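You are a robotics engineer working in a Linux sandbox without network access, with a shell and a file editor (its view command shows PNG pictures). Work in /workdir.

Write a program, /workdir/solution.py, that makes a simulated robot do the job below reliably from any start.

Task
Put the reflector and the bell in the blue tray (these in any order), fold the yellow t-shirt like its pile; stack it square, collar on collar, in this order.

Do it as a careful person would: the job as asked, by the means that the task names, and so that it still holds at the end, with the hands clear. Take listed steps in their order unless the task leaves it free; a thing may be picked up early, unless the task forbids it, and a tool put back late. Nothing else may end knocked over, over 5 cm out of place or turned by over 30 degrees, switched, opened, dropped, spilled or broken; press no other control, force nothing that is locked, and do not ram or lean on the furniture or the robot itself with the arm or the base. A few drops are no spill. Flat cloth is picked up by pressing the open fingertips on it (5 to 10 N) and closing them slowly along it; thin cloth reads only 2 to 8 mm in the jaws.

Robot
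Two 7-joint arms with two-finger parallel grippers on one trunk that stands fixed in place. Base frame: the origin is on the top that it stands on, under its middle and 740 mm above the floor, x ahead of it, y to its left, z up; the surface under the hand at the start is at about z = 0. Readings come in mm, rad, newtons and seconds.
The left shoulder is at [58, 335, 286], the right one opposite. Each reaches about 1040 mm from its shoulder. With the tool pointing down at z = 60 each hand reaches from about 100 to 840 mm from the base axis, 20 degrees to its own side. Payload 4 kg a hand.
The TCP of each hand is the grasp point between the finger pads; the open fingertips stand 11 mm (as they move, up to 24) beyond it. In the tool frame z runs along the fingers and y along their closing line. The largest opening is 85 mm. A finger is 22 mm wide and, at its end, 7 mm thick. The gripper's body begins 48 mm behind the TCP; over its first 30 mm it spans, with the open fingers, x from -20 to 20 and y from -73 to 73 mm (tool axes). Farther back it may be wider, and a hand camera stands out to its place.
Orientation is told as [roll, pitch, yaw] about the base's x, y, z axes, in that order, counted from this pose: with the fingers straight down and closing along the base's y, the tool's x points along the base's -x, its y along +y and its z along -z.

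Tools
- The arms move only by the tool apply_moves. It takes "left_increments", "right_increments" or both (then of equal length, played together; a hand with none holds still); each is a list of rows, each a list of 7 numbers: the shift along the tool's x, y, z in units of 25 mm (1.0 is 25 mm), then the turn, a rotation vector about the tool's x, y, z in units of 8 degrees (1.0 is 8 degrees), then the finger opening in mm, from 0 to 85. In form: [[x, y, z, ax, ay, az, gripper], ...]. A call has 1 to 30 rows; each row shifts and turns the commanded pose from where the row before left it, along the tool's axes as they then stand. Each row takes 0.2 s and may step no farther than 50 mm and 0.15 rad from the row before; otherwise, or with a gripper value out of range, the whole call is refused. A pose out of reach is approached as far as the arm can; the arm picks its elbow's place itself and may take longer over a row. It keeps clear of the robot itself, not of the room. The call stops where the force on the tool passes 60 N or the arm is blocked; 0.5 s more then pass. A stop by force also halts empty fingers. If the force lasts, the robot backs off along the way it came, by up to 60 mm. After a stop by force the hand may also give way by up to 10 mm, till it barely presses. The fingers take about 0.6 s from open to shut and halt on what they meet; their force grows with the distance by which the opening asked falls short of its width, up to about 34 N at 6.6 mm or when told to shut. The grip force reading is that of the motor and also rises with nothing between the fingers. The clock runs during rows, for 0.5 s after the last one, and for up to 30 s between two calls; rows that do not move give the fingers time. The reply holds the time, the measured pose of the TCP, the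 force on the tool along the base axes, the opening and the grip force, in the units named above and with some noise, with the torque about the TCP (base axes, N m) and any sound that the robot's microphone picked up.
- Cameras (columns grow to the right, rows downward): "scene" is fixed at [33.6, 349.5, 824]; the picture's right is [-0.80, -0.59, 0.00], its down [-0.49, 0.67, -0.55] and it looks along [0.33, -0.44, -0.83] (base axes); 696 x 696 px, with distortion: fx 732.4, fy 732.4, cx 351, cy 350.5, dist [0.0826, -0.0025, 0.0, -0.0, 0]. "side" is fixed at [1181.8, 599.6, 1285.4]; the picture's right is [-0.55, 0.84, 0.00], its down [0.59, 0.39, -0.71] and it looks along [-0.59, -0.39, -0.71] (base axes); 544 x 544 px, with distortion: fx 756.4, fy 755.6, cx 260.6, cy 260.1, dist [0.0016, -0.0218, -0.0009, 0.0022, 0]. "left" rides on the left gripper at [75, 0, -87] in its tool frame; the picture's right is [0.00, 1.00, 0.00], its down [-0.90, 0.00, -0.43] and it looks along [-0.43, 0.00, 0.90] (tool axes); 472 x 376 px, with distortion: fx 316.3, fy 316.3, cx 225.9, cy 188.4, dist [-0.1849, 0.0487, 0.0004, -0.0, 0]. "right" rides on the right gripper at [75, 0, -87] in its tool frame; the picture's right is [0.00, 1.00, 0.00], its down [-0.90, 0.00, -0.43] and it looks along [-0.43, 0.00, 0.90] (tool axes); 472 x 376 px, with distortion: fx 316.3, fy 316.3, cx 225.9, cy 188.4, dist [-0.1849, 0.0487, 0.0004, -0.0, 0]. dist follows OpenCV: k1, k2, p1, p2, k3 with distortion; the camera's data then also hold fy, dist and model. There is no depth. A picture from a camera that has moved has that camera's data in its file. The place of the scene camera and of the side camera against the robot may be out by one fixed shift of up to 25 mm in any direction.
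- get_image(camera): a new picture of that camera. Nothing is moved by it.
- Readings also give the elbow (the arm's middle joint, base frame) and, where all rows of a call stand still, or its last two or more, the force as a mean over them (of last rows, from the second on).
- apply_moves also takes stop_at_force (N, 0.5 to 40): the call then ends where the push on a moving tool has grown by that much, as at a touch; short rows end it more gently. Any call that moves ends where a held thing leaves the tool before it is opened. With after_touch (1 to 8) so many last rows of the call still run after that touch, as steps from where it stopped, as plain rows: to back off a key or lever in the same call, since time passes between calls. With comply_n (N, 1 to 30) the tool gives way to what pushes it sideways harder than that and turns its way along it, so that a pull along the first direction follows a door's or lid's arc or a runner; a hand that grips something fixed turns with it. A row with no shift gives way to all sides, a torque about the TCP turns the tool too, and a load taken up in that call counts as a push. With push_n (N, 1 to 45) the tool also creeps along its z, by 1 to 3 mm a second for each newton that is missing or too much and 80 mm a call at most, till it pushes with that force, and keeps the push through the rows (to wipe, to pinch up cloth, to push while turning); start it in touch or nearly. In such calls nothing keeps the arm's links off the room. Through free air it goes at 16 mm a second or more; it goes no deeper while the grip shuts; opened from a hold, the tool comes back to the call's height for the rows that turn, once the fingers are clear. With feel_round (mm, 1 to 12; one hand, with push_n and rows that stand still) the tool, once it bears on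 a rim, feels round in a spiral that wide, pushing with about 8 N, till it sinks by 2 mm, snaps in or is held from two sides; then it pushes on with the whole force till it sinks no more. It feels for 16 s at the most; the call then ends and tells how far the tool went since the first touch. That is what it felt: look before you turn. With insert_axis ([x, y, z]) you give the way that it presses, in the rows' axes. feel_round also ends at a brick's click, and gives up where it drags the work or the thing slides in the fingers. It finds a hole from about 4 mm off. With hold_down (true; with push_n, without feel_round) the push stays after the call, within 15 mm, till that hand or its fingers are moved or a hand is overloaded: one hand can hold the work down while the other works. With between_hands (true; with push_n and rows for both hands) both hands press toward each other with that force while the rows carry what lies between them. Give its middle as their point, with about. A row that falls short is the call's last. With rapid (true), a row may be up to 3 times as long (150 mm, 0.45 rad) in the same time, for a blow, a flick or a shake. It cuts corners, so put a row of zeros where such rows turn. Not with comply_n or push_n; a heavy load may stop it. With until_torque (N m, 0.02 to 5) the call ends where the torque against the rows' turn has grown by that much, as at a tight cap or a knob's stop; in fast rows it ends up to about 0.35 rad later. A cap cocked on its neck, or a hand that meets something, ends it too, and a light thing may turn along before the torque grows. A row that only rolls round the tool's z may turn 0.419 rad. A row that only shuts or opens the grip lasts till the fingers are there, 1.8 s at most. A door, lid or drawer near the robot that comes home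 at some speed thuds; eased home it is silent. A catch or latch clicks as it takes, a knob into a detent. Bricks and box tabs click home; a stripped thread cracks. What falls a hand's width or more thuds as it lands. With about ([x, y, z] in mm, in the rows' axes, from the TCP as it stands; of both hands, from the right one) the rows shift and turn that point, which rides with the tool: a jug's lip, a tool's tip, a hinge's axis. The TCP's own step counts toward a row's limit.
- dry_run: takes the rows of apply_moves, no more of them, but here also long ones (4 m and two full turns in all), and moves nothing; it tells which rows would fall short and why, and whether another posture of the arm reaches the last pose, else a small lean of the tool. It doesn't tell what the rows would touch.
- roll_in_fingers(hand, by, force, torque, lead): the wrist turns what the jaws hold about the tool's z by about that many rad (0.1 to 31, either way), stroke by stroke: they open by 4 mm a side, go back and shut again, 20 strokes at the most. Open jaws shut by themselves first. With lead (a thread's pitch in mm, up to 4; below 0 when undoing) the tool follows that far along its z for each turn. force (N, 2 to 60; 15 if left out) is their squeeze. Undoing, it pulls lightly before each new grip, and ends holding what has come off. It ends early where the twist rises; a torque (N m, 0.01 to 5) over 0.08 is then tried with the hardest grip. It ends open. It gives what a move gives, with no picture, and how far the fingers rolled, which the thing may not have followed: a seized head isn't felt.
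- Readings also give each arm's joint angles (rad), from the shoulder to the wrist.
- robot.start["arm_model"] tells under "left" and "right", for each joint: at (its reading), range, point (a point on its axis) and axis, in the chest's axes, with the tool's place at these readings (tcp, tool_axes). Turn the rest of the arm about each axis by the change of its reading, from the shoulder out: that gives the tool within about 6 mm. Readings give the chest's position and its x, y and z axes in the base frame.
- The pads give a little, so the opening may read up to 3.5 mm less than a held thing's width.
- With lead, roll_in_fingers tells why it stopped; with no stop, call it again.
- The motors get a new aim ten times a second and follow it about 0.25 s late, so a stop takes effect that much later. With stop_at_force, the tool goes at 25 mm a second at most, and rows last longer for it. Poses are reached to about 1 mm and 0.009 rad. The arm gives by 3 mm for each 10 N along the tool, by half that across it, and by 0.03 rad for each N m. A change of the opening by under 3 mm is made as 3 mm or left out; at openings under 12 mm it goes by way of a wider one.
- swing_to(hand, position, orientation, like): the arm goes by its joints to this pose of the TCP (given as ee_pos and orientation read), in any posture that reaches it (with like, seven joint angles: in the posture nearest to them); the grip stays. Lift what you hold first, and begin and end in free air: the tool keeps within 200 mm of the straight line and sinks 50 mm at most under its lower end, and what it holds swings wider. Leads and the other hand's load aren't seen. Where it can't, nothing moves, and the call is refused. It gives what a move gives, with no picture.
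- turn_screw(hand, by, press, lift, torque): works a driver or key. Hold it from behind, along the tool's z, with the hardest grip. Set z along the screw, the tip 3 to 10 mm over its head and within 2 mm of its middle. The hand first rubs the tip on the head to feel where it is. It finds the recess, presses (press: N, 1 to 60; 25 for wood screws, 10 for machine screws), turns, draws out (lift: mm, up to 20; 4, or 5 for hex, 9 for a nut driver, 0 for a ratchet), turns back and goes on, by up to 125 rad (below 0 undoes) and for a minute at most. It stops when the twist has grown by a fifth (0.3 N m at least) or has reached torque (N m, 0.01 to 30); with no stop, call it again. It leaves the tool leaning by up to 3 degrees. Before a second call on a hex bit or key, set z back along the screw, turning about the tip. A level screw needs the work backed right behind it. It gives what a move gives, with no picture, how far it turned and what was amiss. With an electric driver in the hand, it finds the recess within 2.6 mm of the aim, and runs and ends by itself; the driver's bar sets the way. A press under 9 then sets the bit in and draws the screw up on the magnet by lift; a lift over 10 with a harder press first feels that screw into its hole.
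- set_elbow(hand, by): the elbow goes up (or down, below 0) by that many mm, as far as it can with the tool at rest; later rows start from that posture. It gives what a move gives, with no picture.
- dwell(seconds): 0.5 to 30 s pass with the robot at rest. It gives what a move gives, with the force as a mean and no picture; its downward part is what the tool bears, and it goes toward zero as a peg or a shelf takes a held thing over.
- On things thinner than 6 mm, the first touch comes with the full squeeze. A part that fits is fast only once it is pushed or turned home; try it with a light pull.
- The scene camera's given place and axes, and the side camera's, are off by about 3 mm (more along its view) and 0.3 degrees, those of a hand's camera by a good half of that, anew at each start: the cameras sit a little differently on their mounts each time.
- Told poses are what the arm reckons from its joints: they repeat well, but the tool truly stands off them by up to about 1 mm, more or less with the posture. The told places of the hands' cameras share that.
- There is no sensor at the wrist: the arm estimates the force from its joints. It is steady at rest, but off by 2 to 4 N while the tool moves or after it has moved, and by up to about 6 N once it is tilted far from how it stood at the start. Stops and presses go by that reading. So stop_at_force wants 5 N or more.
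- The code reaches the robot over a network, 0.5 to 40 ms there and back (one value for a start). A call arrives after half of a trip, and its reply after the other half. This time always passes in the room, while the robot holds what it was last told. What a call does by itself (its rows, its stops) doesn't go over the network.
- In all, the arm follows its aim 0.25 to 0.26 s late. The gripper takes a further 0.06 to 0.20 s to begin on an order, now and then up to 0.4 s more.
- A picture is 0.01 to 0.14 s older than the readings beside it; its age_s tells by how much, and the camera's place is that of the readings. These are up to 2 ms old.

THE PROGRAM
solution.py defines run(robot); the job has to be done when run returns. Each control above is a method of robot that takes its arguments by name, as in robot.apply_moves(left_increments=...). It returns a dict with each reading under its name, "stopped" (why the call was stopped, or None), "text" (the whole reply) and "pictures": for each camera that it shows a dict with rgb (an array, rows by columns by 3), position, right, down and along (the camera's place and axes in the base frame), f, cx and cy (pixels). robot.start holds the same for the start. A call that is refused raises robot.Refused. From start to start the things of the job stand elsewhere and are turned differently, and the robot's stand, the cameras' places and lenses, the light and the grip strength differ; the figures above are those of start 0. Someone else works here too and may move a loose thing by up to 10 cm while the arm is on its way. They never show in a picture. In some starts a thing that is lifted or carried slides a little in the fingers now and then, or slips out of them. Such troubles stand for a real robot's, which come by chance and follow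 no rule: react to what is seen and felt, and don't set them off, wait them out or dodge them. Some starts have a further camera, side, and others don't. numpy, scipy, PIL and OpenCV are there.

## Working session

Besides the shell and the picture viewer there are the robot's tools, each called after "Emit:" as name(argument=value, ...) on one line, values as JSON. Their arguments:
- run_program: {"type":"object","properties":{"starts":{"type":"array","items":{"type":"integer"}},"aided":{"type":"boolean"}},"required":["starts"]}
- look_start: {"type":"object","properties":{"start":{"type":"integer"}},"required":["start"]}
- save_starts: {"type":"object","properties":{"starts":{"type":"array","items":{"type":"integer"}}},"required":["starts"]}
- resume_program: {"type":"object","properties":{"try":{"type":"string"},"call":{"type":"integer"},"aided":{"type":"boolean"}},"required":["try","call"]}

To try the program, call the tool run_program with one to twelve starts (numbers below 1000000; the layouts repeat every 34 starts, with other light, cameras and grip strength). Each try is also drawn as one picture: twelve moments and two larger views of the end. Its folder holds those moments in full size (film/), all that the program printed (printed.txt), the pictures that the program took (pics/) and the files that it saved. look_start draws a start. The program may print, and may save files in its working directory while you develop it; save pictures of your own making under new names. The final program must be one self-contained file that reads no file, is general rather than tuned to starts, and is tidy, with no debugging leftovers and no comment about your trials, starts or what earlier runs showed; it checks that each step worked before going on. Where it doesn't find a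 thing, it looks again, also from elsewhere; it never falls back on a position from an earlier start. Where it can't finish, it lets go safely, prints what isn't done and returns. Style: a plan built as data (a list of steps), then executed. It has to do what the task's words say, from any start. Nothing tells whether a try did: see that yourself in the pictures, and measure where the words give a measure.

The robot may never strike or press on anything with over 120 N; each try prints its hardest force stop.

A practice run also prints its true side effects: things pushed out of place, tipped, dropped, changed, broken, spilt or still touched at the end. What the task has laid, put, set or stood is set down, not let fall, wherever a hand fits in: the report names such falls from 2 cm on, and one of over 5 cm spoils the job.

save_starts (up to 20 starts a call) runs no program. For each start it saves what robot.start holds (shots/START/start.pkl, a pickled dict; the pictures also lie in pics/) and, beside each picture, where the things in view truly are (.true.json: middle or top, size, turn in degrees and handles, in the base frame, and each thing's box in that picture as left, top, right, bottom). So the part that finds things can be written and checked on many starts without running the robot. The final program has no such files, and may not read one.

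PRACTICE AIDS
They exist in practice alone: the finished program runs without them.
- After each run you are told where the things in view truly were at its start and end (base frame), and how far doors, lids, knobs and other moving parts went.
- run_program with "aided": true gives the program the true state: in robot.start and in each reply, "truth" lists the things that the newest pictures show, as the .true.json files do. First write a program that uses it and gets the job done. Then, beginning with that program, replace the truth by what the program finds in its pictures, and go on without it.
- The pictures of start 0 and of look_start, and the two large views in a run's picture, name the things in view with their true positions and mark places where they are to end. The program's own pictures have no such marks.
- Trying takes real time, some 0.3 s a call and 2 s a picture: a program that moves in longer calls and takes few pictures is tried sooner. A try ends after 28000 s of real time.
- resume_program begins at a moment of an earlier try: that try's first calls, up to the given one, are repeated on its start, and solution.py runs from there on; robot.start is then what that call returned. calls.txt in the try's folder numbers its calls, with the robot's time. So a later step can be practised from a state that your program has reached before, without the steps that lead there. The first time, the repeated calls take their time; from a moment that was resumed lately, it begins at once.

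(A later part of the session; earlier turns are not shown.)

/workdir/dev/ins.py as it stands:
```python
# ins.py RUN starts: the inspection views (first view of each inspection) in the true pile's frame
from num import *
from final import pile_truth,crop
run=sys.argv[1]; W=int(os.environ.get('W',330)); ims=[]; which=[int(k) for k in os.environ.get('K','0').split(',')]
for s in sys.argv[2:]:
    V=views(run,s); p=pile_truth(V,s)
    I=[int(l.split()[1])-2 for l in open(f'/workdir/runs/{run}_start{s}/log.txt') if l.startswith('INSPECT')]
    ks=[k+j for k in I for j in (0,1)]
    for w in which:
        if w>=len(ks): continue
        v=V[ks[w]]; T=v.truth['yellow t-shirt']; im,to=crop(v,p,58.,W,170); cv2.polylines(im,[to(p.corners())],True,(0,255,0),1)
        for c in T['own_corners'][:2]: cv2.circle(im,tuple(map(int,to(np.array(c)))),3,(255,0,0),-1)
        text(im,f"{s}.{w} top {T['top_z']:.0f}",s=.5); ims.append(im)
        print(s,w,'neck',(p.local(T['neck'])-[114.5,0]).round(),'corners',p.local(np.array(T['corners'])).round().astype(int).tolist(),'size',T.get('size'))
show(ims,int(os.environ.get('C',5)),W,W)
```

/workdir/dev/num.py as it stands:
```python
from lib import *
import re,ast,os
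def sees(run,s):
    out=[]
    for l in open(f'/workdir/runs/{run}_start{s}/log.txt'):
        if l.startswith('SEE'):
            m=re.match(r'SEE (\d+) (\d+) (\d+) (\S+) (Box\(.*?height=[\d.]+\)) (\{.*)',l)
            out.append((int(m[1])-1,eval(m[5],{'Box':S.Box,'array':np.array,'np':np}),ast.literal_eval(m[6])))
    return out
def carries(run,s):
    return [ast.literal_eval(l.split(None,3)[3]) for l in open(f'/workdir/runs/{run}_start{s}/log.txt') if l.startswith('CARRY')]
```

Emit:
run_program(starts=[548,587,559,604,546,591,564,602,576,585,555,607], aided=true)

```text
start 548: the program ran to its end; ended at 748 s after 268 calls; force stops 0; side effects: none; picture: runs/023_start548/film.png
truly, at the start (base frame, mm): reflector middle [348.0, -14.0, 12.0], turned -123.0 degrees; club tray top [215.0, -185.0, 4.0], turned 90.0 degrees; bell middle [376.0, -150.0, 18.0], turned 2.0 degrees; yellow t-shirt middle [354.0, 156.0, 32.0], its own corners (two of the hem, then the upper outer ends) [[437.0, 185.0, 2.0], [369.0, 156.0, 2.0], [285.0, 240.0, 1.0], [429.0, 96.0, 1.0]], the middle of its top edge [263.0, 157.0, 2.0], 21% lying open; blue tray middle [215.0, -185.0, 18.0], turned 90.0 degrees
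truly, at the end (base frame, mm): reflector middle [254.0, -184.0, 16.0], turned -180.0 degrees; club tray top [215.0, -185.0, 4.0], turned 90.0 degrees; bell middle [185.0, -184.0, 22.0], turned -2.0 degrees; yellow t-shirt middle [328.0, 68.0, 7.0], its own corners (two of the hem, then the upper outer ends) [[145.0, -24.0, 30.0], [154.0, 214.0, 23.0], [430.0, 155.0, 1.0], [442.0, -55.0, 24.0]], the middle of its top edge [512.0, 55.0, 6.0], 78% lying open
SETBACK put_in_tray the reflector is not in the fingers

PASS 1 [4.0, 2.5] [2.8, 2.8] [2.5, 3.1] [2.8, 2.5] [1.9, 3.7] [6.5, 7.8] | neck,chest,juts [-7.0, 35.0] [-7.0, 17.0] [12.0, 8.0, 11.0, 13.0] top 76.0 | neck,chest,juts [-4.0, 6.0] [-4.0, 7.0] [14.0, 8.0, -1.0, 13.0] top 75.0 SETBACK square_up forced

PASS 2 [4.3, 3.7] [6.5, 0.9] LOST [4.0, 4.3] [3.7, 5.3] [3.7, 2.8] [5.6, 2.5] SETBACK fold_half forced

PASS 3 [4.7, 1.2] LOST [4.3, 6.8] [3.7, 4.7] LOST [2.5, 1.9] [1.9, 2.5] [4.7, 4.0] [4.7, 5.3] [2.8, 2.8]

start 587: the program ran to its end; ended at 721 s after 251 calls; force stops 0; side effects: none; picture: runs/023_start587/film.png
truly, at the start (base frame, mm): reflector middle [422.0, -267.0, 12.0], turned 2.0 degrees; club tray top [265.0, -235.0, 4.0], turned 90.0 degrees; bell middle [326.0, -420.0, 18.0], turned 28.0 degrees; yellow t-shirt middle [294.0, 82.0, 32.0], its own corners (two of the hem, then the upper outer ends) [[382.0, 88.0, 2.0], [309.0, 78.0, 2.0], [251.0, 182.0, 1.0], [351.0, 5.0, 1.0]], the middle of its top edge [207.0, 107.0, 2.0], 22% lying open; blue tray middle [265.0, -235.0, 18.0], turned 90.0 degrees
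truly, at the end (base frame, mm): reflector middle [223.0, -236.0, 16.0], turned 1.0 degrees; club tray top [264.0, -235.0, 4.0], turned 90.0 degrees; bell middle [308.0, -234.0, 22.0], turned 3.0 degrees; yellow t-shirt middle [338.0, 40.0, 15.0], its own corners (two of the hem, then the upper outer ends) [[481.0, 64.0, 10.0], [202.0, 130.0, 2.0], [168.0, 33.0, 9.0], [485.0, 14.0, 1.0]], the middle of its top edge [339.0, -53.0, 2.0], 35% lying open; blue tray middle [264.0, -235.0, 18.0], turned 90.0 degrees; folded yellow t-shirt middle [266.0, 430.0, 31.0], turned 107.0 degrees; folded yellow t-shirt middle [264.0, 433.0, 10.0], turned 104.0 degrees

PASS 1 [5.2, 4.8] [4.0, 4.0] [4.8, 2.3] [2.7, 2.3] [2.1, 5.7] [7.1, 8.0] | neck,chest,juts [8.0, -1.0] [11.0, -2.0] [20.0, 10.0, 7.0, 11.0] top 74.0 SETBACK square_up forced

PASS 2 [8.0, 7.6] [5.7, 6.1] [4.4, 4.4] [4.8, 5.2] [5.7, 4.8] [3.1, 7.1] SETBACK stack forced

PASS 3 [4.4, 4.8] [4.0, 6.7] [6.3, 4.4] [6.7, 4.4] [5.2, 2.3] [4.0, 4.4] [4.0, 3.1] [2.7, 4.4] [4.4, 4.8] TOO MANY

start 559: the program ran to its end; ended at 767 s after 263 calls; force stops 0; side effects: none; picture: runs/023_start559/film.png
truly, at the start (base frame, mm): reflector middle [403.0, -10.0, 12.0], turned 180.0 degrees; club tray top [215.0, -185.0, 4.0], turned 90.0 degrees; bell middle [415.0, -177.0, 18.0], turned -65.0 degrees; yellow t-shirt middle [213.0, 173.0, 32.0], its own corners (two of the hem, then the upper outer ends) [[299.0, 156.0, 2.0], [226.0, 165.0, 2.0], [196.0, 281.0, 1.0], [248.0, 84.0, 1.0]], the middle of its top edge [135.0, 220.0, 2.0], 21% lying open; blue tray middle [215.0, -185.0, 18.0], turned 90.0 degrees
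truly, at the end (base frame, mm): reflector middle [249.0, -183.0, 16.0], turned -180.0 degrees; club tray top [215.0, -185.0, 4.0], turned 90.0 degrees; bell middle [182.0, -184.0, 22.0], turned 0.0 degrees; yellow t-shirt middle [212.0, 98.0, 15.0], its own corners (two of the hem, then the upper outer ends) [[368.0, 41.0, 2.0], [394.0, 97.0, 4.0], [132.0, 74.0, 21.0], [121.0, 140.0, 50.0]], the middle of its top edge [199.0, 77.0, 12.0], 36% lying open

PASS 1 [2.0, 3.6] [2.4, 2.4] [3.2, 2.0] [2.4, 2.4] [2.0, 4.1] [7.7, 7.7] | neck,chest,juts [-21.0, 13.0] [-16.0, 2.0] [-4.0, 9.0, 4.0, 19.0] top 78.0 | neck,chest,juts [-20.0, 7.0] [-19.0, 1.0] [-3.0, 9.0, 2.0, 19.0] top 78.0 SETBACK square_up forced

PASS 2 [6.8, 6.0] [2.4, 3.2] [4.1, 2.4] [2.4, 6.0] [2.4, 2.7] [4.4, 2.4] [3.2, 3.2] [2.7, 1.5] [2.0, 0.0] LOST [3.2, 3.2] [2.7, 1.5] [3.2, 0.0] LOST [5.6, 2.0] [2.0, 2.7] SETBACK fold_half forced

PASS 3 [6.5, 3.6] TOO MANY

start 604: the program ran to its end; ended at 763 s after 262 calls; force stops 0; side effects: none; picture: runs/023_start604/film.png
truly, at the start (base frame, mm): reflector middle [325.0, -129.0, 12.0], turned 116.0 degrees; club tray top [165.0, -135.0, 4.0], turned 90.0 degrees; bell middle [259.0, -271.0, 18.0], turned 70.0 degrees; yellow t-shirt middle [279.0, 207.0, 32.0], its own corners (two of the hem, then the upper outer ends) [[361.0, 238.0, 2.0], [294.0, 207.0, 2.0], [208.0, 290.0, 1.0], [356.0, 150.0, 1.0]], the middle of its top edge [188.0, 206.0, 2.0], 21% lying open
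truly, at the end (base frame, mm): reflector middle [126.0, -138.0, 16.0], turned -180.0 degrees; club tray top [166.0, -138.0, 4.0], turned 91.0 degrees; bell middle [208.0, -136.0, 22.0], turned 1.0 degrees; yellow t-shirt middle [187.0, 146.0, 18.0], its own corners (two of the hem, then the upper outer ends) [[288.0, 162.0, 7.0], [168.0, 319.0, 3.0], [128.0, 294.0, 10.0], [140.0, -64.0, 21.0]], the middle of its top edge [263.0, 112.0, 27.0], 31% lying open

PASS 1 [3.1, 2.4] [6.5, 2.4] [3.1, 1.4] [6.5, 2.7] [6.5, 2.7] [7.5, 7.1] | neck,chest,juts [-34.0, 2.0] [-26.0, -2.0] [-14.0, 12.0, 8.0, 11.0] top 82.0 SETBACK square_up the shirt does not lie square on the pile

PASS 2 [2.7, 5.4] [7.1, 2.7] [2.4, 6.5] [3.1, 1.4] LOST [4.1, 6.5] [2.0, 2.0] [2.4, 3.1] [7.1, 2.0] [3.1, 2.7] [5.1, 3.1] [4.1, 2.4] [6.5, 2.4] [2.4, 6.1] SETBACK spread_shirt the shirt does not lie flat
[5.1, 6.5] [2.7, 6.5] TOO MANY

start 546: the program ran to its end; ended at 794 s after 287 calls; force stops 0; side effects: none; picture: runs/023_start546/film.png
truly, at the start (base frame, mm): reflector middle [368.0, -68.0, 12.0], turned 177.0 degrees; club tray top [165.0, -185.0, 4.0], turned 90.0 degrees; bell middle [204.0, -316.0, 18.0], turned -159.0 degrees; yellow t-shirt middle [258.0, 105.0, 32.0], its own corners (two of the hem, then the upper outer ends) [[346.0, 108.0, 2.0], [272.0, 100.0, 2.0], [218.0, 206.0, 1.0], [312.0, 26.0, 1.0]], the middle of its top edge [172.0, 133.0, 2.0], 21% lying open; blue tray middle [165.0, -185.0, 18.0], turned 90.0 degrees
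truly, at the end (base frame, mm): reflector middle [201.0, -182.0, 16.0], turned 180.0 degrees; club tray top [165.0, -185.0, 4.0], turned 90.0 degrees; bell middle [121.0, -183.0, 22.0], turned -179.0 degrees; yellow t-shirt middle [305.0, 62.0, 2.0], its own corners (two of the hem, then the upper outer ends) [[73.0, -85.0, 6.0], [123.0, 207.0, 16.0], [429.0, 287.0, 13.0], [421.0, -88.0, 15.0]], the middle of its top edge [467.0, 51.0, -46.0], 89% lying open; blue tray middle [165.0, -185.0, 18.0], turned 90.0 degrees
SETBACK put_in_tray the reflector is not in the fingers

PASS 1 [2.4, 2.4] [2.4, 2.4] [3.2, 1.9] [2.7, 4.1] [2.7, 2.4] [7.6, 7.3] | neck,chest,juts [-8.0, -22.0] [-4.0, 0.0] [6.0, 2.0, 15.0, 30.0] top 76.0 | neck,chest,juts [-8.0, -9.0] [-2.0, 6.0] [6.0, 2.0, 19.0, 22.0] top 79.0 SETBACK square_up forced

PASS 2 [2.4, 5.7] [6.5, 1.9] [3.2, 5.1] [1.9, 1.9] [5.9, 2.7] [2.4, 3.2] [5.7, 3.2] SETBACK fold_half forced

PASS 3 [5.9, 2.7] [3.2, 2.4] LOST [6.5, 2.4] [1.9, 2.7] [5.9, 6.5] LOST [1.1, 3.2] [2.4, 2.4]

start 591: the program ran to its end; ended at 697 s after 260 calls; force stops 0; side effects: none; picture: runs/023_start591/film.png
truly, at the start (base frame, mm): reflector middle [309.0, 96.0, 12.0], turned -123.0 degrees; club tray top [215.0, -85.0, 4.0], turned 90.0 degrees; bell middle [368.0, -131.0, 18.0], turned 152.0 degrees; yellow t-shirt middle [359.0, 277.0, 32.0], its own corners (two of the hem, then the upper outer ends) [[444.0, 302.0, 2.0], [374.0, 276.0, 2.0], [296.0, 366.0, 1.0], [431.0, 214.0, 1.0]], the middle of its top edge [269.0, 284.0, 2.0], 21% lying open; blue tray middle [215.0, -85.0, 18.0], turned 90.0 degrees; folded yellow t-shirt middle [158.0, 526.0, 31.0], turned 74.0 degrees; folded yellow t-shirt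 middle [162.0, 534.0, 10.0], turned 72.0 degrees
truly, at the end (base frame, mm): reflector middle [254.0, -86.0, 16.0], turned 179.0 degrees; club tray top [215.0, -85.0, 4.0], turned 90.0 degrees; bell middle [170.0, -86.0, 22.0], turned -174.0 degrees; yellow t-shirt middle [264.0, 251.0, 8.0], its own corners (two of the hem, then the upper outer ends) [[415.0, 44.0, 5.0], [503.0, 322.0, 12.0], [285.0, 398.0, 7.0], [115.0, 87.0, 17.0]], the middle of its top edge [167.0, 342.0, 21.0], 72% lying open; folded yellow t-shirt middle [159.0, 526.0, 31.0], turned 75.0 degrees; folded yellow t-shirt middle [163.0, 534.0, 10.0], turned 72.0 degrees

PASS 1 [3.5, 2.8] [2.4, 3.5] [3.1, 2.1] [4.9, 2.8] [6.6, 5.9] [6.3, 8.0] | neck,chest,juts [-31.0, 13.0] [-20.0, 3.0] [-14.0, 12.0, 9.0, 15.0] top 80.0 | neck,chest,juts [-31.0, 4.0] [-22.0, 1.0] [-14.0, 12.0, 8.0, 15.0] top 79.0 SETBACK square_up forced

PASS 2 [8.0, 6.3] [4.9, 4.9] [3.5, 4.9] [2.1, 4.9] [2.1, 4.5] [2.4, 3.8] [3.8, 2.1] [4.9, 2.4] [0.0, 5.2] LOST SETBACK fold_half the hem did not come along
[0.0, 3.1] LOST SETBACK fold_half the hem did not come along
[0.0, 2.8] LOST SETBACK fold_half the hem did not come along

PASS 3 [5.6, 2.1] [5.2, 3.8] [5.2, 2.8] LOST [3.8, 3.8] TOO MANY

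start 564: the program ran to its end; ended at 722 s after 265 calls; force stops 3, the hardest at 69 N; side effects: club tray was pushed out of place; club tray was dropped, not set down; picture: runs/023_start564/film.png
truly, at the start (base frame, mm): reflector middle [321.0, -139.0, 12.0], turned -86.0 degrees; club tray top [165.0, -135.0, 4.0], turned 90.0 degrees; bell middle [336.0, -285.0, 18.0], turned 7.0 degrees; yellow t-shirt middle [278.0, 177.0, 32.0], its own corners (two of the hem, then the upper outer ends) [[363.0, 153.0, 2.0], [290.0, 168.0, 2.0], [271.0, 286.0, 1.0], [305.0, 85.0, 1.0]], the middle of its top edge [205.0, 230.0, 2.0], 21% lying open
truly, at the end (base frame, mm): reflector middle [289.0, -235.0, 16.0], turned 148.0 degrees; club tray top [294.0, -233.0, 4.0], turned -129.0 degrees; bell middle [147.0, -118.0, 18.0], turned 131.0 degrees; yellow t-shirt middle [300.0, 105.0, 9.0], its own corners (two of the hem, then the upper outer ends) [[134.0, 56.0, 12.0], [122.0, 70.0, 12.0], [428.0, 199.0, 1.0], [410.0, 153.0, 17.0]], the middle of its top edge [476.0, 113.0, -34.0], 46% lying open; blue tray middle [294.0, -233.0, 18.0], turned -129.0 degrees

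PASS 1 [4.0, 4.3] [2.3, 3.6] [4.3, 2.0] [36.0, 4.0] LOST [4.3, 5.2] SETBACK fold_half the folded sides do not leave the width of the pile

PASS 2 [3.6, 5.2] LOST [4.0, 3.6] [4.3, 4.0] LOST [4.9, 5.6] LOST [4.9, 0.0] LOST [3.6, 3.6] SETBACK spread_shirt the move ended early: out of reach
[2.3, 4.0] [6.5, 5.2] [4.3, 4.9] [2.3, 4.9] SETBACK spread_shirt there is no free way for the arms
[2.0, 4.3] [4.0, 2.3] [4.0, 3.6] [2.3, 2.3] SETBACK fold_half forced

PASS 3 TOO MANY

start 602: the program ran to its end; ended at 711 s after 252 calls; force stops 0; side effects: none; picture: runs/023_start602/film.png
truly, at the start (base frame, mm): reflector middle [445.0, -173.0, 12.0], turned -47.0 degrees; club tray top [299.0, -207.0, 4.0], turned -157.0 degrees; bell middle [332.0, -15.0, 18.0], turned 18.0 degrees; yellow t-shirt middle [287.0, 139.0, 32.0], its own corners (two of the hem, then the upper outer ends) [[370.0, 111.0, 2.0], [299.0, 130.0, 2.0], [285.0, 248.0, 1.0], [309.0, 46.0, 1.0]], the middle of its top edge [216.0, 196.0, 2.0], 21% lying open; blue tray middle [299.0, -207.0, 18.0], turned -157.0 degrees; folded yellow t-shirt middle [283.0, 437.0, 31.0], turned 82.0 degrees; folded yellow t-shirt middle [286.0, 451.0, 10.0], turned 80.0 degrees
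truly, at the end (base frame, mm): reflector middle [285.0, -172.0, 16.0], turned -67.0 degrees; club tray top [299.0, -207.0, 4.0], turned -157.0 degrees; bell middle [321.0, -245.0, 22.0], turned -29.0 degrees; yellow t-shirt middle [203.0, 52.0, 22.0], its own corners (two of the hem, then the upper outer ends) [[226.0, 56.0, 71.0], [132.0, 296.0, 11.0], [206.0, -4.0, 63.0], [215.0, -65.0, 54.0]], the middle of its top edge [239.0, -90.0, 12.0], 23% lying open; blue tray middle [299.0, -207.0, 18.0], turned -157.0 degrees

PASS 1 [4.0, 2.4] [2.8, 5.6] [4.0, 2.8] [2.4, 2.4] [3.6, 6.4] [8.4, 8.4] | neck,chest,juts [-5.0, -6.0] [-6.0, -6.0] [4.0, 8.0, 2.0, 16.0] top 77.0 SETBACK square_up forced

PASS 2 [7.2, 6.4] [6.0, 2.4] LOST [6.4, 6.4] [5.6, 5.6] [7.2, 6.0] [6.8, 3.2] [2.0, 0.0] LOST [2.0, 2.4] [3.2, 6.0] [8.0, 5.6] SETBACK stack forced

PASS 3 [7.2, 6.8] [2.4, 6.0] [3.2, 4.0] [2.8, 3.2] [5.6, 8.4] TOO MANY

start 576: the program ran to its end; ended at 121 s after 54 calls; force stops 0; side effects: none; picture: runs/023_start576/film.png
truly, at the start (base frame, mm): reflector middle [380.0, -439.0, 12.0], turned 178.0 degrees; club tray top [215.0, -485.0, 4.0], turned 90.0 degrees; bell middle [382.0, -571.0, 18.0], turned -122.0 degrees; yellow t-shirt middle [255.0, -143.0, 32.0], its own corners (two of the hem, then the upper outer ends) [[343.0, -135.0, 2.0], [270.0, -147.0, 2.0], [210.0, -44.0, 1.0], [314.0, -219.0, 1.0]], the middle of its top edge [168.0, -120.0, 2.0], 21% lying open; blue tray middle [215.0, -485.0, 18.0], turned 90.0 degrees; folded yellow t-shirt middle [321.0, 206.0, 31.0], turned 89.0 degrees; folded yellow t-shirt middle [322.0, 216.0, 10.0], turned 86.0 degrees
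truly, at the end (base frame, mm): reflector middle [254.0, -484.0, 16.0], turned 180.0 degrees; club tray top [215.0, -485.0, 4.0], turned 90.0 degrees; bell middle [382.0, -571.0, 18.0], turned -122.0 degrees; yellow t-shirt middle [255.0, -143.0, 32.0], its own corners (two of the hem, then the upper outer ends) [[343.0, -135.0, 2.0], [270.0, -147.0, 2.0], [210.0, -44.0, 1.0], [314.0, -219.0, 1.0]], the middle of its top edge [168.0, -120.0, 2.0], 21% lying open; folded yellow t-shirt middle [321.0, 206.0, 31.0], turned 89.0 degrees; folded yellow t-shirt middle [322.0, 216.0, 10.0], turned 86.0 degrees
SETBACK put_in_tray there is no free way for the arms
SETBACK put_in_tray there is no free way for the arms
SETBACK put_in_tray the bell is out of reach
Stopped, as the bell is out of reach. Not done: put the bell in the tray; spread the shirt out, front down; fold the shirt's left side in; fold the shirt's right side in; fold the shirt in half; stack the shirt on its pile; smooth the shirt; have the shirt lie square on its pile; check the things in the tray

start 585: the program ran to its end; ended at 787 s after 362 calls; force stops 0; side effects: club tee on the floor; picture: runs/023_start585/film.png
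truly, at the start (base frame, mm): reflector middle [412.0, -313.0, 12.0], turned -20.0 degrees; club tray top [435.0, -78.0, 4.0], turned 170.0 degrees; bell middle [457.0, -230.0, 18.0], turned -41.0 degrees; yellow t-shirt middle [387.0, 198.0, 32.0], its own corners (two of the hem, then the upper outer ends) [[474.0, 215.0, 2.0], [402.0, 196.0, 2.0], [332.0, 292.0, 1.0], [453.0, 129.0, 1.0]], the middle of its top edge [298.0, 212.0, 2.0], 21% lying open; blue tray middle [435.0, -78.0, 18.0], turned 170.0 degrees
truly, at the end (base frame, mm): reflector middle [440.0, -42.0, 16.0], turned -99.0 degrees; club tray top [435.0, -78.0, 4.0], turned 170.0 degrees; bell middle [427.0, -123.0, 22.0], turned -99.0 degrees; yellow t-shirt middle [727.0, 179.0, -724.0], its own corners (two of the hem, then the upper outer ends) [[891.0, 131.0, -738.0], [908.0, 270.0, -728.0], [712.0, 310.0, -739.0], [694.0, 56.0, -733.0]], the middle of its top edge [658.0, 154.0, -739.0], 41% lying open; folded yellow t-shirt middle [340.0, 499.0, 31.0], turned 65.0 degrees; folded yellow t-shirt middle [346.0, 501.0, 10.0], turned 63.0 degrees; blue tray middle [435.0, -78.0, 18.0], turned 170.0 degrees

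PASS 1 [4.8, 2.7] [2.4, 2.1] [3.3, 2.4] [3.9, 3.6] [2.1, 4.5] [8.4, 8.4] | neck,chest,juts [9.0, 11.0] [9.0, 5.0] [26.0, 14.0, 13.0, 5.0] top 79.0 SETBACK square_up the shirt does not lie square on the pile

PASS 2 [3.3, 6.3] [5.7, 3.9] [2.4, 4.5] [4.8, 6.0] [4.5, 3.9] [5.7, 3.3] [6.0, 2.7] [2.1, 4.8] SETBACK stack forced

PASS 3 [5.7, 2.4] [2.4, 3.3] LOST SETBACK spread_shirt the shirt is not in sight
SETBACK spread_shirt the shirt is not in sight
SETBACK spread_shirt the shirt is not in sight
Stopped, as the shirt is not in sight. Not done: spread the shirt out, front down; fold the shirt's left side in; fold the shirt's right side in; fold the shirt in half; stack the shirt on its pile; smooth the shirt; have the shirt lie square on its pile; check the things in the tray

start 555: the program ran to its end; ended at 692 s after 252 calls; force stops 0; side effects: none; picture: runs/023_start555/film.png
truly, at the start (base frame, mm): reflector middle [711.0, -310.0, 12.0], turned -25.0 degrees; club tray top [680.0, -453.0, 4.0], turned 34.0 degrees; bell middle [789.0, -356.0, 18.0], turned 86.0 degrees; yellow t-shirt middle [463.0, -279.0, 32.0], its own corners (two of the hem, then the upper outer ends) [[539.0, -234.0, 2.0], [478.0, -276.0, 2.0], [380.0, -209.0, 1.0], [549.0, -323.0, 1.0]], the middle of its top edge [375.0, -296.0, 2.0], 21% lying open; folded yellow t-shirt middle [251.0, -72.0, 31.0], turned 136.0 degrees; blue tray middle [680.0, -453.0, 18.0], turned 34.0 degrees; folded yellow t-shirt middle [245.0, -65.0, 10.0], turned 133.0 degrees
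truly, at the end (base frame, mm): reflector middle [657.0, -421.0, 16.0], turned 36.0 degrees; club tray top [680.0, -453.0, 4.0], turned 34.0 degrees; bell middle [701.0, -479.0, 22.0], turned 100.0 degrees; yellow t-shirt middle [304.0, -461.0, 8.0], its own corners (two of the hem, then the upper outer ends) [[192.0, -221.0, 8.0], [355.0, -283.0, 2.0], [431.0, -605.0, 9.0], [430.0, -446.0, 10.0]], the middle of its top edge [281.0, -647.0, 14.0], 57% lying open; pen pot middle [530.0, -1025.0, 49.0], turned 135.0 degrees

PASS 1 [3.1, 4.8] [2.9, 3.1] [1.9, 3.6] [4.3, 4.3] [3.1, 1.9] [7.2, 8.4] | neck,chest,juts [-9.0, 1.0] [-7.0, -1.0] [0.0, 15.0, 9.0, 3.0] top 78.0 SETBACK square_up forced

PASS 2 [4.0, 7.2] [4.3, 1.9] [2.9, 2.4] [1.9, 4.8] [3.6, 4.8] SETBACK fold_half forced

PASS 3 [5.2, 5.2] [5.2, 7.2] [4.3, 6.0] [5.2, 4.0] [4.8, 4.8] [1.9, 2.9] [4.0, 3.1] [2.4, 4.8] [3.1, 3.1] [4.0, 4.3] TOO MANY

start 607: the program ran to its end; ended at 673 s after 259 calls; force stops 0; side effects: none; picture: runs/023_start607/film.png
truly, at the start (base frame, mm): reflector middle [452.0, 3.0, 12.0], turned 135.0 degrees; club tray top [265.0, -135.0, 4.0], turned 90.0 degrees; bell middle [433.0, -234.0, 18.0], turned 87.0 degrees; yellow t-shirt middle [380.0, 256.0, 32.0], its own corners (two of the hem, then the upper outer ends) [[467.0, 247.0, 2.0], [393.0, 249.0, 2.0], [354.0, 362.0, 1.0], [422.0, 170.0, 1.0]], the middle of its top edge [299.0, 296.0, 2.0], 21% lying open; blue tray middle [265.0, -135.0, 18.0], turned 90.0 degrees
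truly, at the end (base frame, mm): reflector middle [226.0, -136.0, 16.0], turned -180.0 degrees; club tray top [265.0, -135.0, 4.0], turned 90.0 degrees; bell middle [312.0, -136.0, 22.0], turned -2.0 degrees; yellow t-shirt middle [267.0, 179.0, 10.0], its own corners (two of the hem, then the upper outer ends) [[492.0, 260.0, 2.0], [373.0, -15.0, 11.0], [127.0, -1.0, 8.0], [262.0, 419.0, 10.0]], the middle of its top edge [259.0, 186.0, 7.0], 61% lying open; folded yellow t-shirt middle [251.0, 539.0, 31.0], turned 84.0 degrees; folded yellow t-shirt middle [254.0, 553.0, 10.0], turned 81.0 degrees

PASS 1 [3.6, 2.8] [1.5, 2.8] [2.0, 1.5] [4.8, 2.0] [2.0, 4.8] [7.6, 6.9] | neck,chest,juts [-18.0, 57.0] [-12.0, 17.0] [1.0, 14.0, 21.0, 10.0] top 80.0 | neck,chest,juts [-12.0, 37.0] [-6.0, 10.0] [6.0, 15.0, 10.0, 11.0] top 80.0 | neck,chest,juts [-5.0, 11.0] [-5.0, 2.0] [6.0, 15.0, -1.0, 11.0] top 83.0 SETBACK square_up forced

PASS 2 [8.8, 4.1] [2.4, 4.1] [2.0, 5.2] [4.8, 4.1] [1.5, 4.3] [4.1, 2.0] [4.1, 2.4] [3.2, 4.8] SETBACK stack forced

PASS 3 [4.3, 3.6] [3.2, 3.2] [3.2, 4.8] [4.1, 1.5] [4.1, 4.1] [4.1, 5.6] [3.6, 4.1] TOO MANY
```

```bash
cd /workdir/dev; export OMP_NUM_THREADS=1; K=0,1 C=6 W=300 python3 ins.py 023 548 587 559 604 546 591 602 585 555 607 | cut -c1-200
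```

```text
548 0 neck [-7. 30.] corners [[105, -74], [114, 82], [-104, 78], [-104, -84]] size None
548 1 neck [-7. 30.] corners [[105, -74], [114, 82], [-104, 78], [-104, -84]] size None
587 0 neck [ 8. -4.] corners [[122, -82], [109, 96], [-120, 79], [-118, -86]] size None
587 1 neck [ 8. -4.] corners [[122, -82], [109, 96], [-120, 79], [-118, -86]] size None
559 0 neck [-22.  15.] corners [[66, 105], [-102, 89], [-112, -84], [92, -63]] size None
559 1 neck [-22.  15.] corners [[66, 105], [-102, 89], [-112, -84], [92, -63]] size None
604 0 neck [-38.   3.] corners [[71, -76], [51, 101], [-111, 80], [-106, -91]] size None
604 1 neck [-38.   3.] corners [[71, -76], [51, 101], [-111, 80], [-106, -91]] size None
546 0 neck [-12. -25.] corners [[101, 76], [-109, 91], [-110, -74], [76, -128]] size None
546 1 neck [-12. -25.] corners [[101, 76], [-109, 91], [-110, -74], [76, -128]] size None
591 0 neck [-34.  11.] corners [[63, 97], [-124, 80], [-115, -88], [71, -75]] size None
591 1 neck [-34.  11.] corners [[63, 97], [-124, 80], [-115, -88], [71, -75]] size None
602 0 neck [-8. -8.] corners [[87, 89], [-113, 80], [-100, -91], [95, -101]] size None
602 1 neck [-8. -8.] corners [[87, 89], [-113, 80], [-100, -91], [95, -101]] size None
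585 0 neck [14.  9.] corners [[100, 102], [-121, 75], [-108, -82], [121, -84]] size None
585 1 neck [14.  9.] corners [[100, 102], [-121, 75], [-108, -82], [121, -84]] size None
555 0 neck [-8. -4.] corners [[94, -99], [87, 104], [-123, 79], [-91, -90]] size None
555 1 neck [-8. -4.] corners [[94, -99], [87, 104], [-123, 79], [-91, -90]] size None
607 0 neck [-20.  58.] corners [[95, -33], [87, 113], [-119, 79], [-112, -92]] size None
607 1 neck [-20.  58.] corners [[95, -33], [87, 113], [-119, 79], [-112, -92]] size None
```

View /workdir/view/m.jpg

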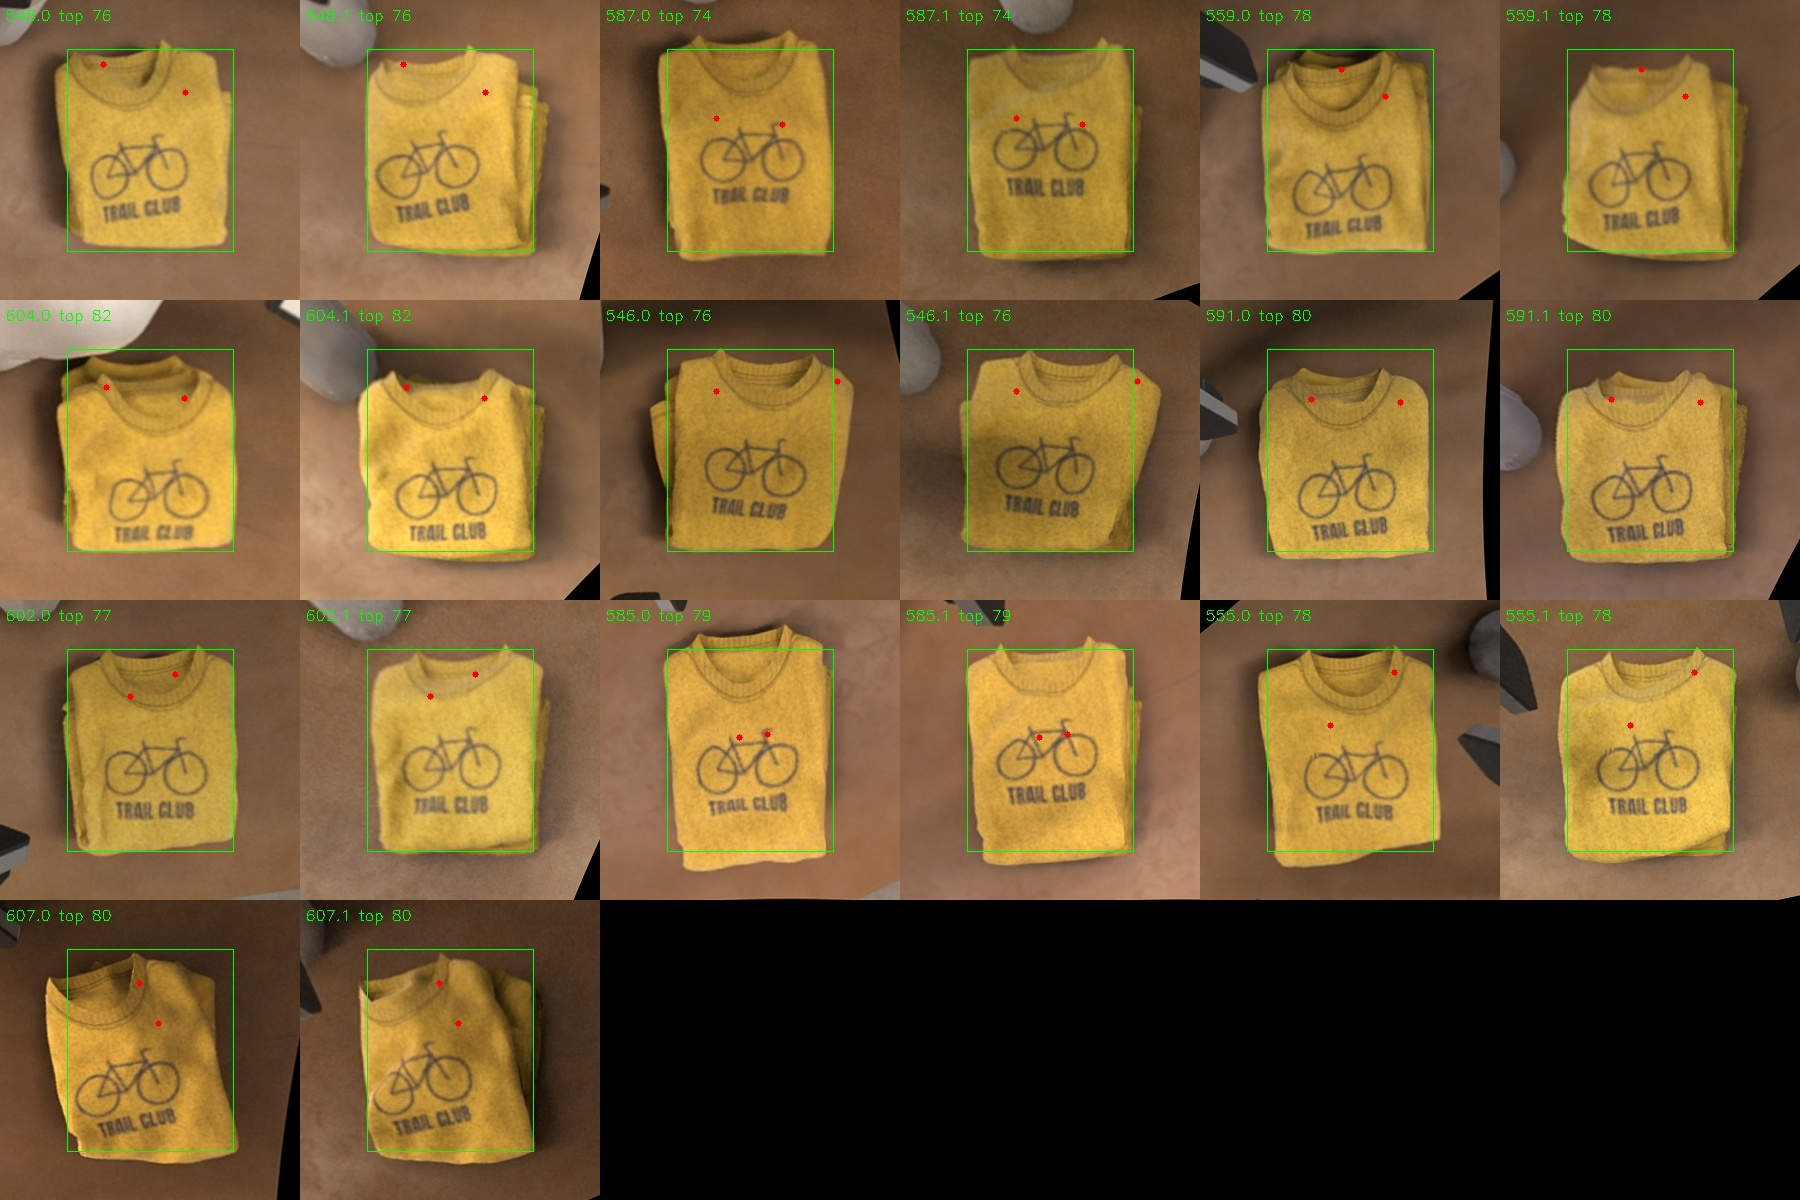

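```bash
cd /workdir/dev; export OMP_NUM_THREADS=1; cat pk.py hf.py rg.py
```

```text
# pk.py RUN starts: strip and packet before the transfer, in the frame
from num import *
run=sys.argv[1]; W=int(os.environ.get('W',300)); ims=[]
for s in sys.argv[2:]:
    V=views(run,s); L=open(f'/workdir/runs/{run}_start{s}/log.txt').read().split('\n')
    i=next(k for k,l in enumerate(L) if l.startswith('STEP stack')); n=sum(l.startswith('SEE') for l in L[:i]); E=sees(run,s)
    fr=E[n][1]
    for k,_,T in E[n-1:n+1]:
        v=V[k]; a=np.linspace(470,-20,W*49//30); b=np.linspace(150,-150,W)
        P=np.dstack([fr.point(a[:,None]+0*b[None],b[None]+0*a[:,None]),np.full((len(a),W),10. if k==E[n-1][0] else 20.)])
        im=cv2.remap(v.rgb,v.pixels(P).astype(np.float32),None,cv2.INTER_CUBIC)
        to=lambda p:(int((150-fr.local(p)[1])*W/300),int((470-fr.local(p)[0])*W/300))
        for j,p in enumerate(T['own_corners']+[T['neck']]): cv2.circle(im,to(np.array(p)),3,[(255,0,0),(0,0,255),(255,255,255),(0,0,0),(0,255,0)][j],-1)
        text(im,f"{s} top {T['top_z']:.0f}",s=.5); ims.append(im)
    print(s,[fr.local(np.array(p)).round().tolist()+[p[2]] for p in T['own_corners']+[T['neck']]])
show(ims,int(os.environ.get("C",6)),W,W*49//30)
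# hf.py RUN starts: half fold calibration
from num import *
run=sys.argv[1]
for s in sys.argv[2:]:
    V=views(run,s); L=open(f'/workdir/runs/{run}_start{s}/log.txt').read().split('\n'); E=sees(run,s)
    try: i=next(k for k,l in enumerate(L) if l.startswith('STEP fold the shirt in half')); j=next(k for k,l in enumerate(L) if l.startswith('STEP stack'))
    except StopIteration: continue
    c=next(l for l in L[i:] if l.startswith('CARRY ')); C=ast.literal_eval(c.split(None,3)[3]); st=pickle.load(open(f'/workdir/runs/{run}_start{s}/state{int(c.split()[1]):03d}.pkl','rb'))
    fr=S.Box(**st['frame']); tb=S.Box(**st['table']); n0=sum(l.startswith('SEE') for l in L[:i])-1; n=sum(l.startswith('SEE') for l in L[:j])
    edge=next(a for a in range(100,900) if tb.distance(fr.point(a))>0)
    T0,T=E[n0][2],E[n][2]; c0=S.Cloth([V[E[n0][0]]],np.array(T0['centre'][:2]),7.); c1=S.Cloth([V[E[n][0]]],np.array(T['centre'][:2]),14.)
    st_=[fr.local(np.array(q[:2]))[0] for q in C.values()]; en=[fr.local(np.array(q[6:8]))[0] for q in C.values()]
    sd=c0.sides(fr,25,90); sh=c0.sides(fr,290,350)
    print(s,'hem x %.0f edge %d'%(fr.middle[0],edge),'neck',round(fr.local(T0['neck'])[0]),T0['neck'][2],'->',round(fr.local(T['neck'])[0]),T['neck'][2],'end0 %.0f'%c0.ends(fr,75)[1],'mirror %.0f'%((np.mean(st_)+np.mean(en))/2),'fold %.0f end %.0f'%(c1.ends(fr,50)[0],c1.ends(fr,75)[1]),'widths %.0f %.0f'%(sd[1]+sd[-1],sh[1]+sh[-1]),'gap',round(float(-np.diff(fr.local(np.array(T0['own_corners'][:2]))[:,1])[0])))
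# what the neck's and hem's offsets on the pile depend on
from num import *
from final import pile_truth
R=[]
for d in sorted(sum([glob.glob(f'/workdir/runs/{r}_start*') for r in sys.argv[1:]],[])):
    run,s=d.split('/')[-1].split('_start'); L=open(d+'/log.txt').read().split('\n')
    I=[int(l.split()[1])-1 for l in L if l.startswith('INSPECT')]
    if not I: continue
    V=views(run,s); p=pile_truth(V,s); k,fr,T=sees(run,s)[-1]; c=S.Cloth([V[k]],np.array(T['centre'][:2]),14.)
    C=carries(run,s)[-1]; pin=fr.local(np.array([C[h][:2] for h in S.HANDS])); mid=pin[:,1].mean()
    al,asd=fr.local(c.sheet.xy[c.mask]).T
    f=[al[np.abs(asd-a)<8].min() for a in pin[:,1]]
    w=[(asd[np.abs(al-a)<5].max()+asd[np.abs(al-a)<5].min())/2-mid for a in (min(f)+35,min(f)+150)]
    th=[np.degrees(S.wrap(np.radians(C[h][3]+90)-fr.angle,np.pi)) for h in S.HANDS]
    F=V[I[0]].truth['yellow t-shirt']; n=p.local(F['neck']); hem=p.local(np.array(F['own_corners'][:2]))[:,1]
    end=p.local(np.array([C[h][6:8] for h in S.HANDS])).mean(0)
    n0=fr.local(T['neck'])[1]-mid
    R.append([f[0]-f[1],n0,w[0],w[1],*th,-n[1]+end[1],-hem.min(),-hem.max(),n[0]-114.5,end[0],end[1]])
    print(run,s,'tilt %.0f neck0 %.0f mids %.0f %.0f th %.0f %.0f | neck %.0f hemL %.0f hemR %.0f along %.0f end %.0f %.0f'%tuple(R[-1]))
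R=np.array(R); np.save('/tmp/R.npy',R)
def fit(cols,y):
    A=np.c_[R[:,cols],np.ones(len(R))]; b=np.linalg.lstsq(A,R[:,y],rcond=None)[0]; print(cols,y,b.round(2),'res',(R[:,y]-A@b).std().round(1),'of',R[:,y].std().round(1))
for cols in ([0],[0,1],[0,1,4,5],[0,2,3],[0,1,2,3,4,5]): fit(cols,6)
for y in (7,8): fit([0,4,5],y); fit([0,2,4,5],y)
```

```bash
cd /workdir/dev; export OMP_NUM_THREADS=1; A="548 587 559 604 546 591 602 585 555 607"; python3 hf.py 023 $A; python3 hf.py 022 477 480 487 496 500 508 513 519 524 525 531 536; C=10 W=180 python3 pk.py 023 $A | cut -c1-200
```

```text
548 hem x 104 edge 402 neck 416 -13.0 -> 413 -8.0 end0 423 mirror 177 fold 207 end 414 widths 154 170 gap -9
587 hem x 135 edge 420 neck 427 1.0 -> 426 1.0 end0 432 mirror 177 fold 188 end 430 widths 164 171 gap -15
559 hem x 99 edge 416 neck 426 -9.0 -> 413 2.0 end0 429 mirror 177 fold 215 end 420 widths 166 181 gap -8
604 hem x 101 edge 353 neck 371 -48.0 -> 371 -50.0 end0 379 mirror 177 fold 221 end 383 widths 176 177 gap -21
546 hem x 71 edge 383 neck 403 -36.0 -> 399 -27.0 end0 413 mirror 177 fold 202 end 407 widths 154 178 gap -22
591 hem x 89 edge 414 neck 428 -5.0 -> 419 2.0 end0 428 mirror 177 fold 219 end 420 widths 174 186 gap -22
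602 hem x 95 edge 411 neck 422 -17.0 -> 420 -8.0 end0 423 mirror 177 fold 208 end 426 widths 163 171 gap -5
585 hem x 204 edge 397 neck 418 -22.0 -> 417 -22.0 end0 416 mirror 177 fold 195 end 417 widths 154 175 gap -20
555 hem x 140 edge 676 neck 419 2.0 -> 413 3.0 end0 430 mirror 177 fold 199 end 416 widths 149 187 gap -9
607 hem x 144 edge 420 neck 432 -2.0 -> 420 2.0 end0 432 mirror 177 fold 212 end 426 widths 164 185 gap -2
477 hem x 174 edge 432 neck 432 2.0 -> 432 2.0 end0 440 mirror 184 fold 203 end 440 widths 158 170 gap -1
480 hem x 97 edge 415 neck 426 -10.0 -> 420 2.0 end0 437 mirror 182 fold 210 end 421 widths 171 174 gap -21
487 hem x 153 edge 653 neck 415 2.0 -> 409 2.0 end0 427 mirror 172 fold 198 end 419 widths 143 184 gap -40
496 hem x 97 edge 356 neck 366 -70.0 -> 364 -70.0 end0 381 mirror 167 fold 200 end 380 widths 154 174 gap -17
500 hem x 82 edge 422 neck 432 -2.0 -> 427 2.0 end0 435 mirror 180 fold 218 end 437 widths 161 168 gap -16
508 hem x 67 edge 464 neck 429 2.0 -> 421 2.0 end0 440 mirror 185 fold 224 end 432 widths 160 166 gap -7
513 hem x 121 edge 380 neck 399 -33.0 -> 397 -29.0 end0 410 mirror 167 fold 192 end 403 widths 146 182 gap -7
519 hem x 134 edge 427 neck 431 1.0 -> 422 2.0 end0 434 mirror 180 fold 207 end 422 widths 164 180 gap -8
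524 hem x 181 edge 432 neck 431 2.0 -> 431 2.0 end0 438 mirror 182 fold 197 end 429 widths 157 172 gap -4
525 hem x 96 edge 407 neck 425 -17.0 -> 422 -5.0 end0 425 mirror 169 fold 204 end 421 widths 160 174 gap -5
531 hem x 93 edge 417 neck 425 -10.0 -> 420 0.0 end0 429 mirror 173 fold 202 end 420 widths 160 174 gap -6
536 hem x 91 edge 364 neck 382 -57.0 -> 380 -58.0 end0 396 mirror 167 fold 210 end 396 widths 155 176 gap -23
548 [[324.0, -15.0, 78.0], [373.0, 31.0, 20.0], [312.0, -33.0, 6.0], [338.0, 39.0, 15.0], [413.0, -12.0, -8.0]]
587 [[359.0, -18.0, 34.0], [355.0, 11.0, 29.0], [339.0, -27.0, 15.0], [347.0, 30.0, 19.0], [426.0, 6.0, 1.0]]
559 [[314.0, -7.0, 63.0], [366.0, 2.0, 44.0], [325.0, -41.0, 7.0], [333.0, 19.0, 14.0], [413.0, -5.0, 2.0]]
604 [[309.0, -2.0, 60.0], [329.0, 24.0, 43.0], [301.0, -39.0, 14.0], [350.0, 21.0, 13.0], [371.0, 11.0, -50.0]]
546 [[363.0, -7.0, 56.0], [346.0, 16.0, 64.0], [320.0, -13.0, 11.0], [317.0, 33.0, 16.0], [399.0, 17.0, -27.0]]
591 [[307.0, -25.0, 49.0], [302.0, -12.0, 46.0], [312.0, -26.0, 13.0], [326.0, 8.0, 15.0], [419.0, -4.0, 2.0]]
602 [[341.0, -7.0, 61.0], [314.0, -1.0, 52.0], [352.0, 46.0, 9.0], [334.0, 49.0, 18.0], [420.0, 5.0, -8.0]]
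585 [[345.0, -3.0, 32.0], [346.0, 25.0, 21.0], [331.0, -23.0, 14.0], [335.0, -3.0, 28.0], [417.0, 11.0, -22.0]]
555 [[343.0, -7.0, 32.0], [320.0, 34.0, 60.0], [349.0, 21.0, 12.0], [311.0, 26.0, 20.0], [413.0, 12.0, 3.0]]
607 [[308.0, 1.0, 70.0], [357.0, 26.0, 31.0], [324.0, -40.0, 12.0], [337.0, 11.0, 11.0], [420.0, -28.0, 2.0]]
```

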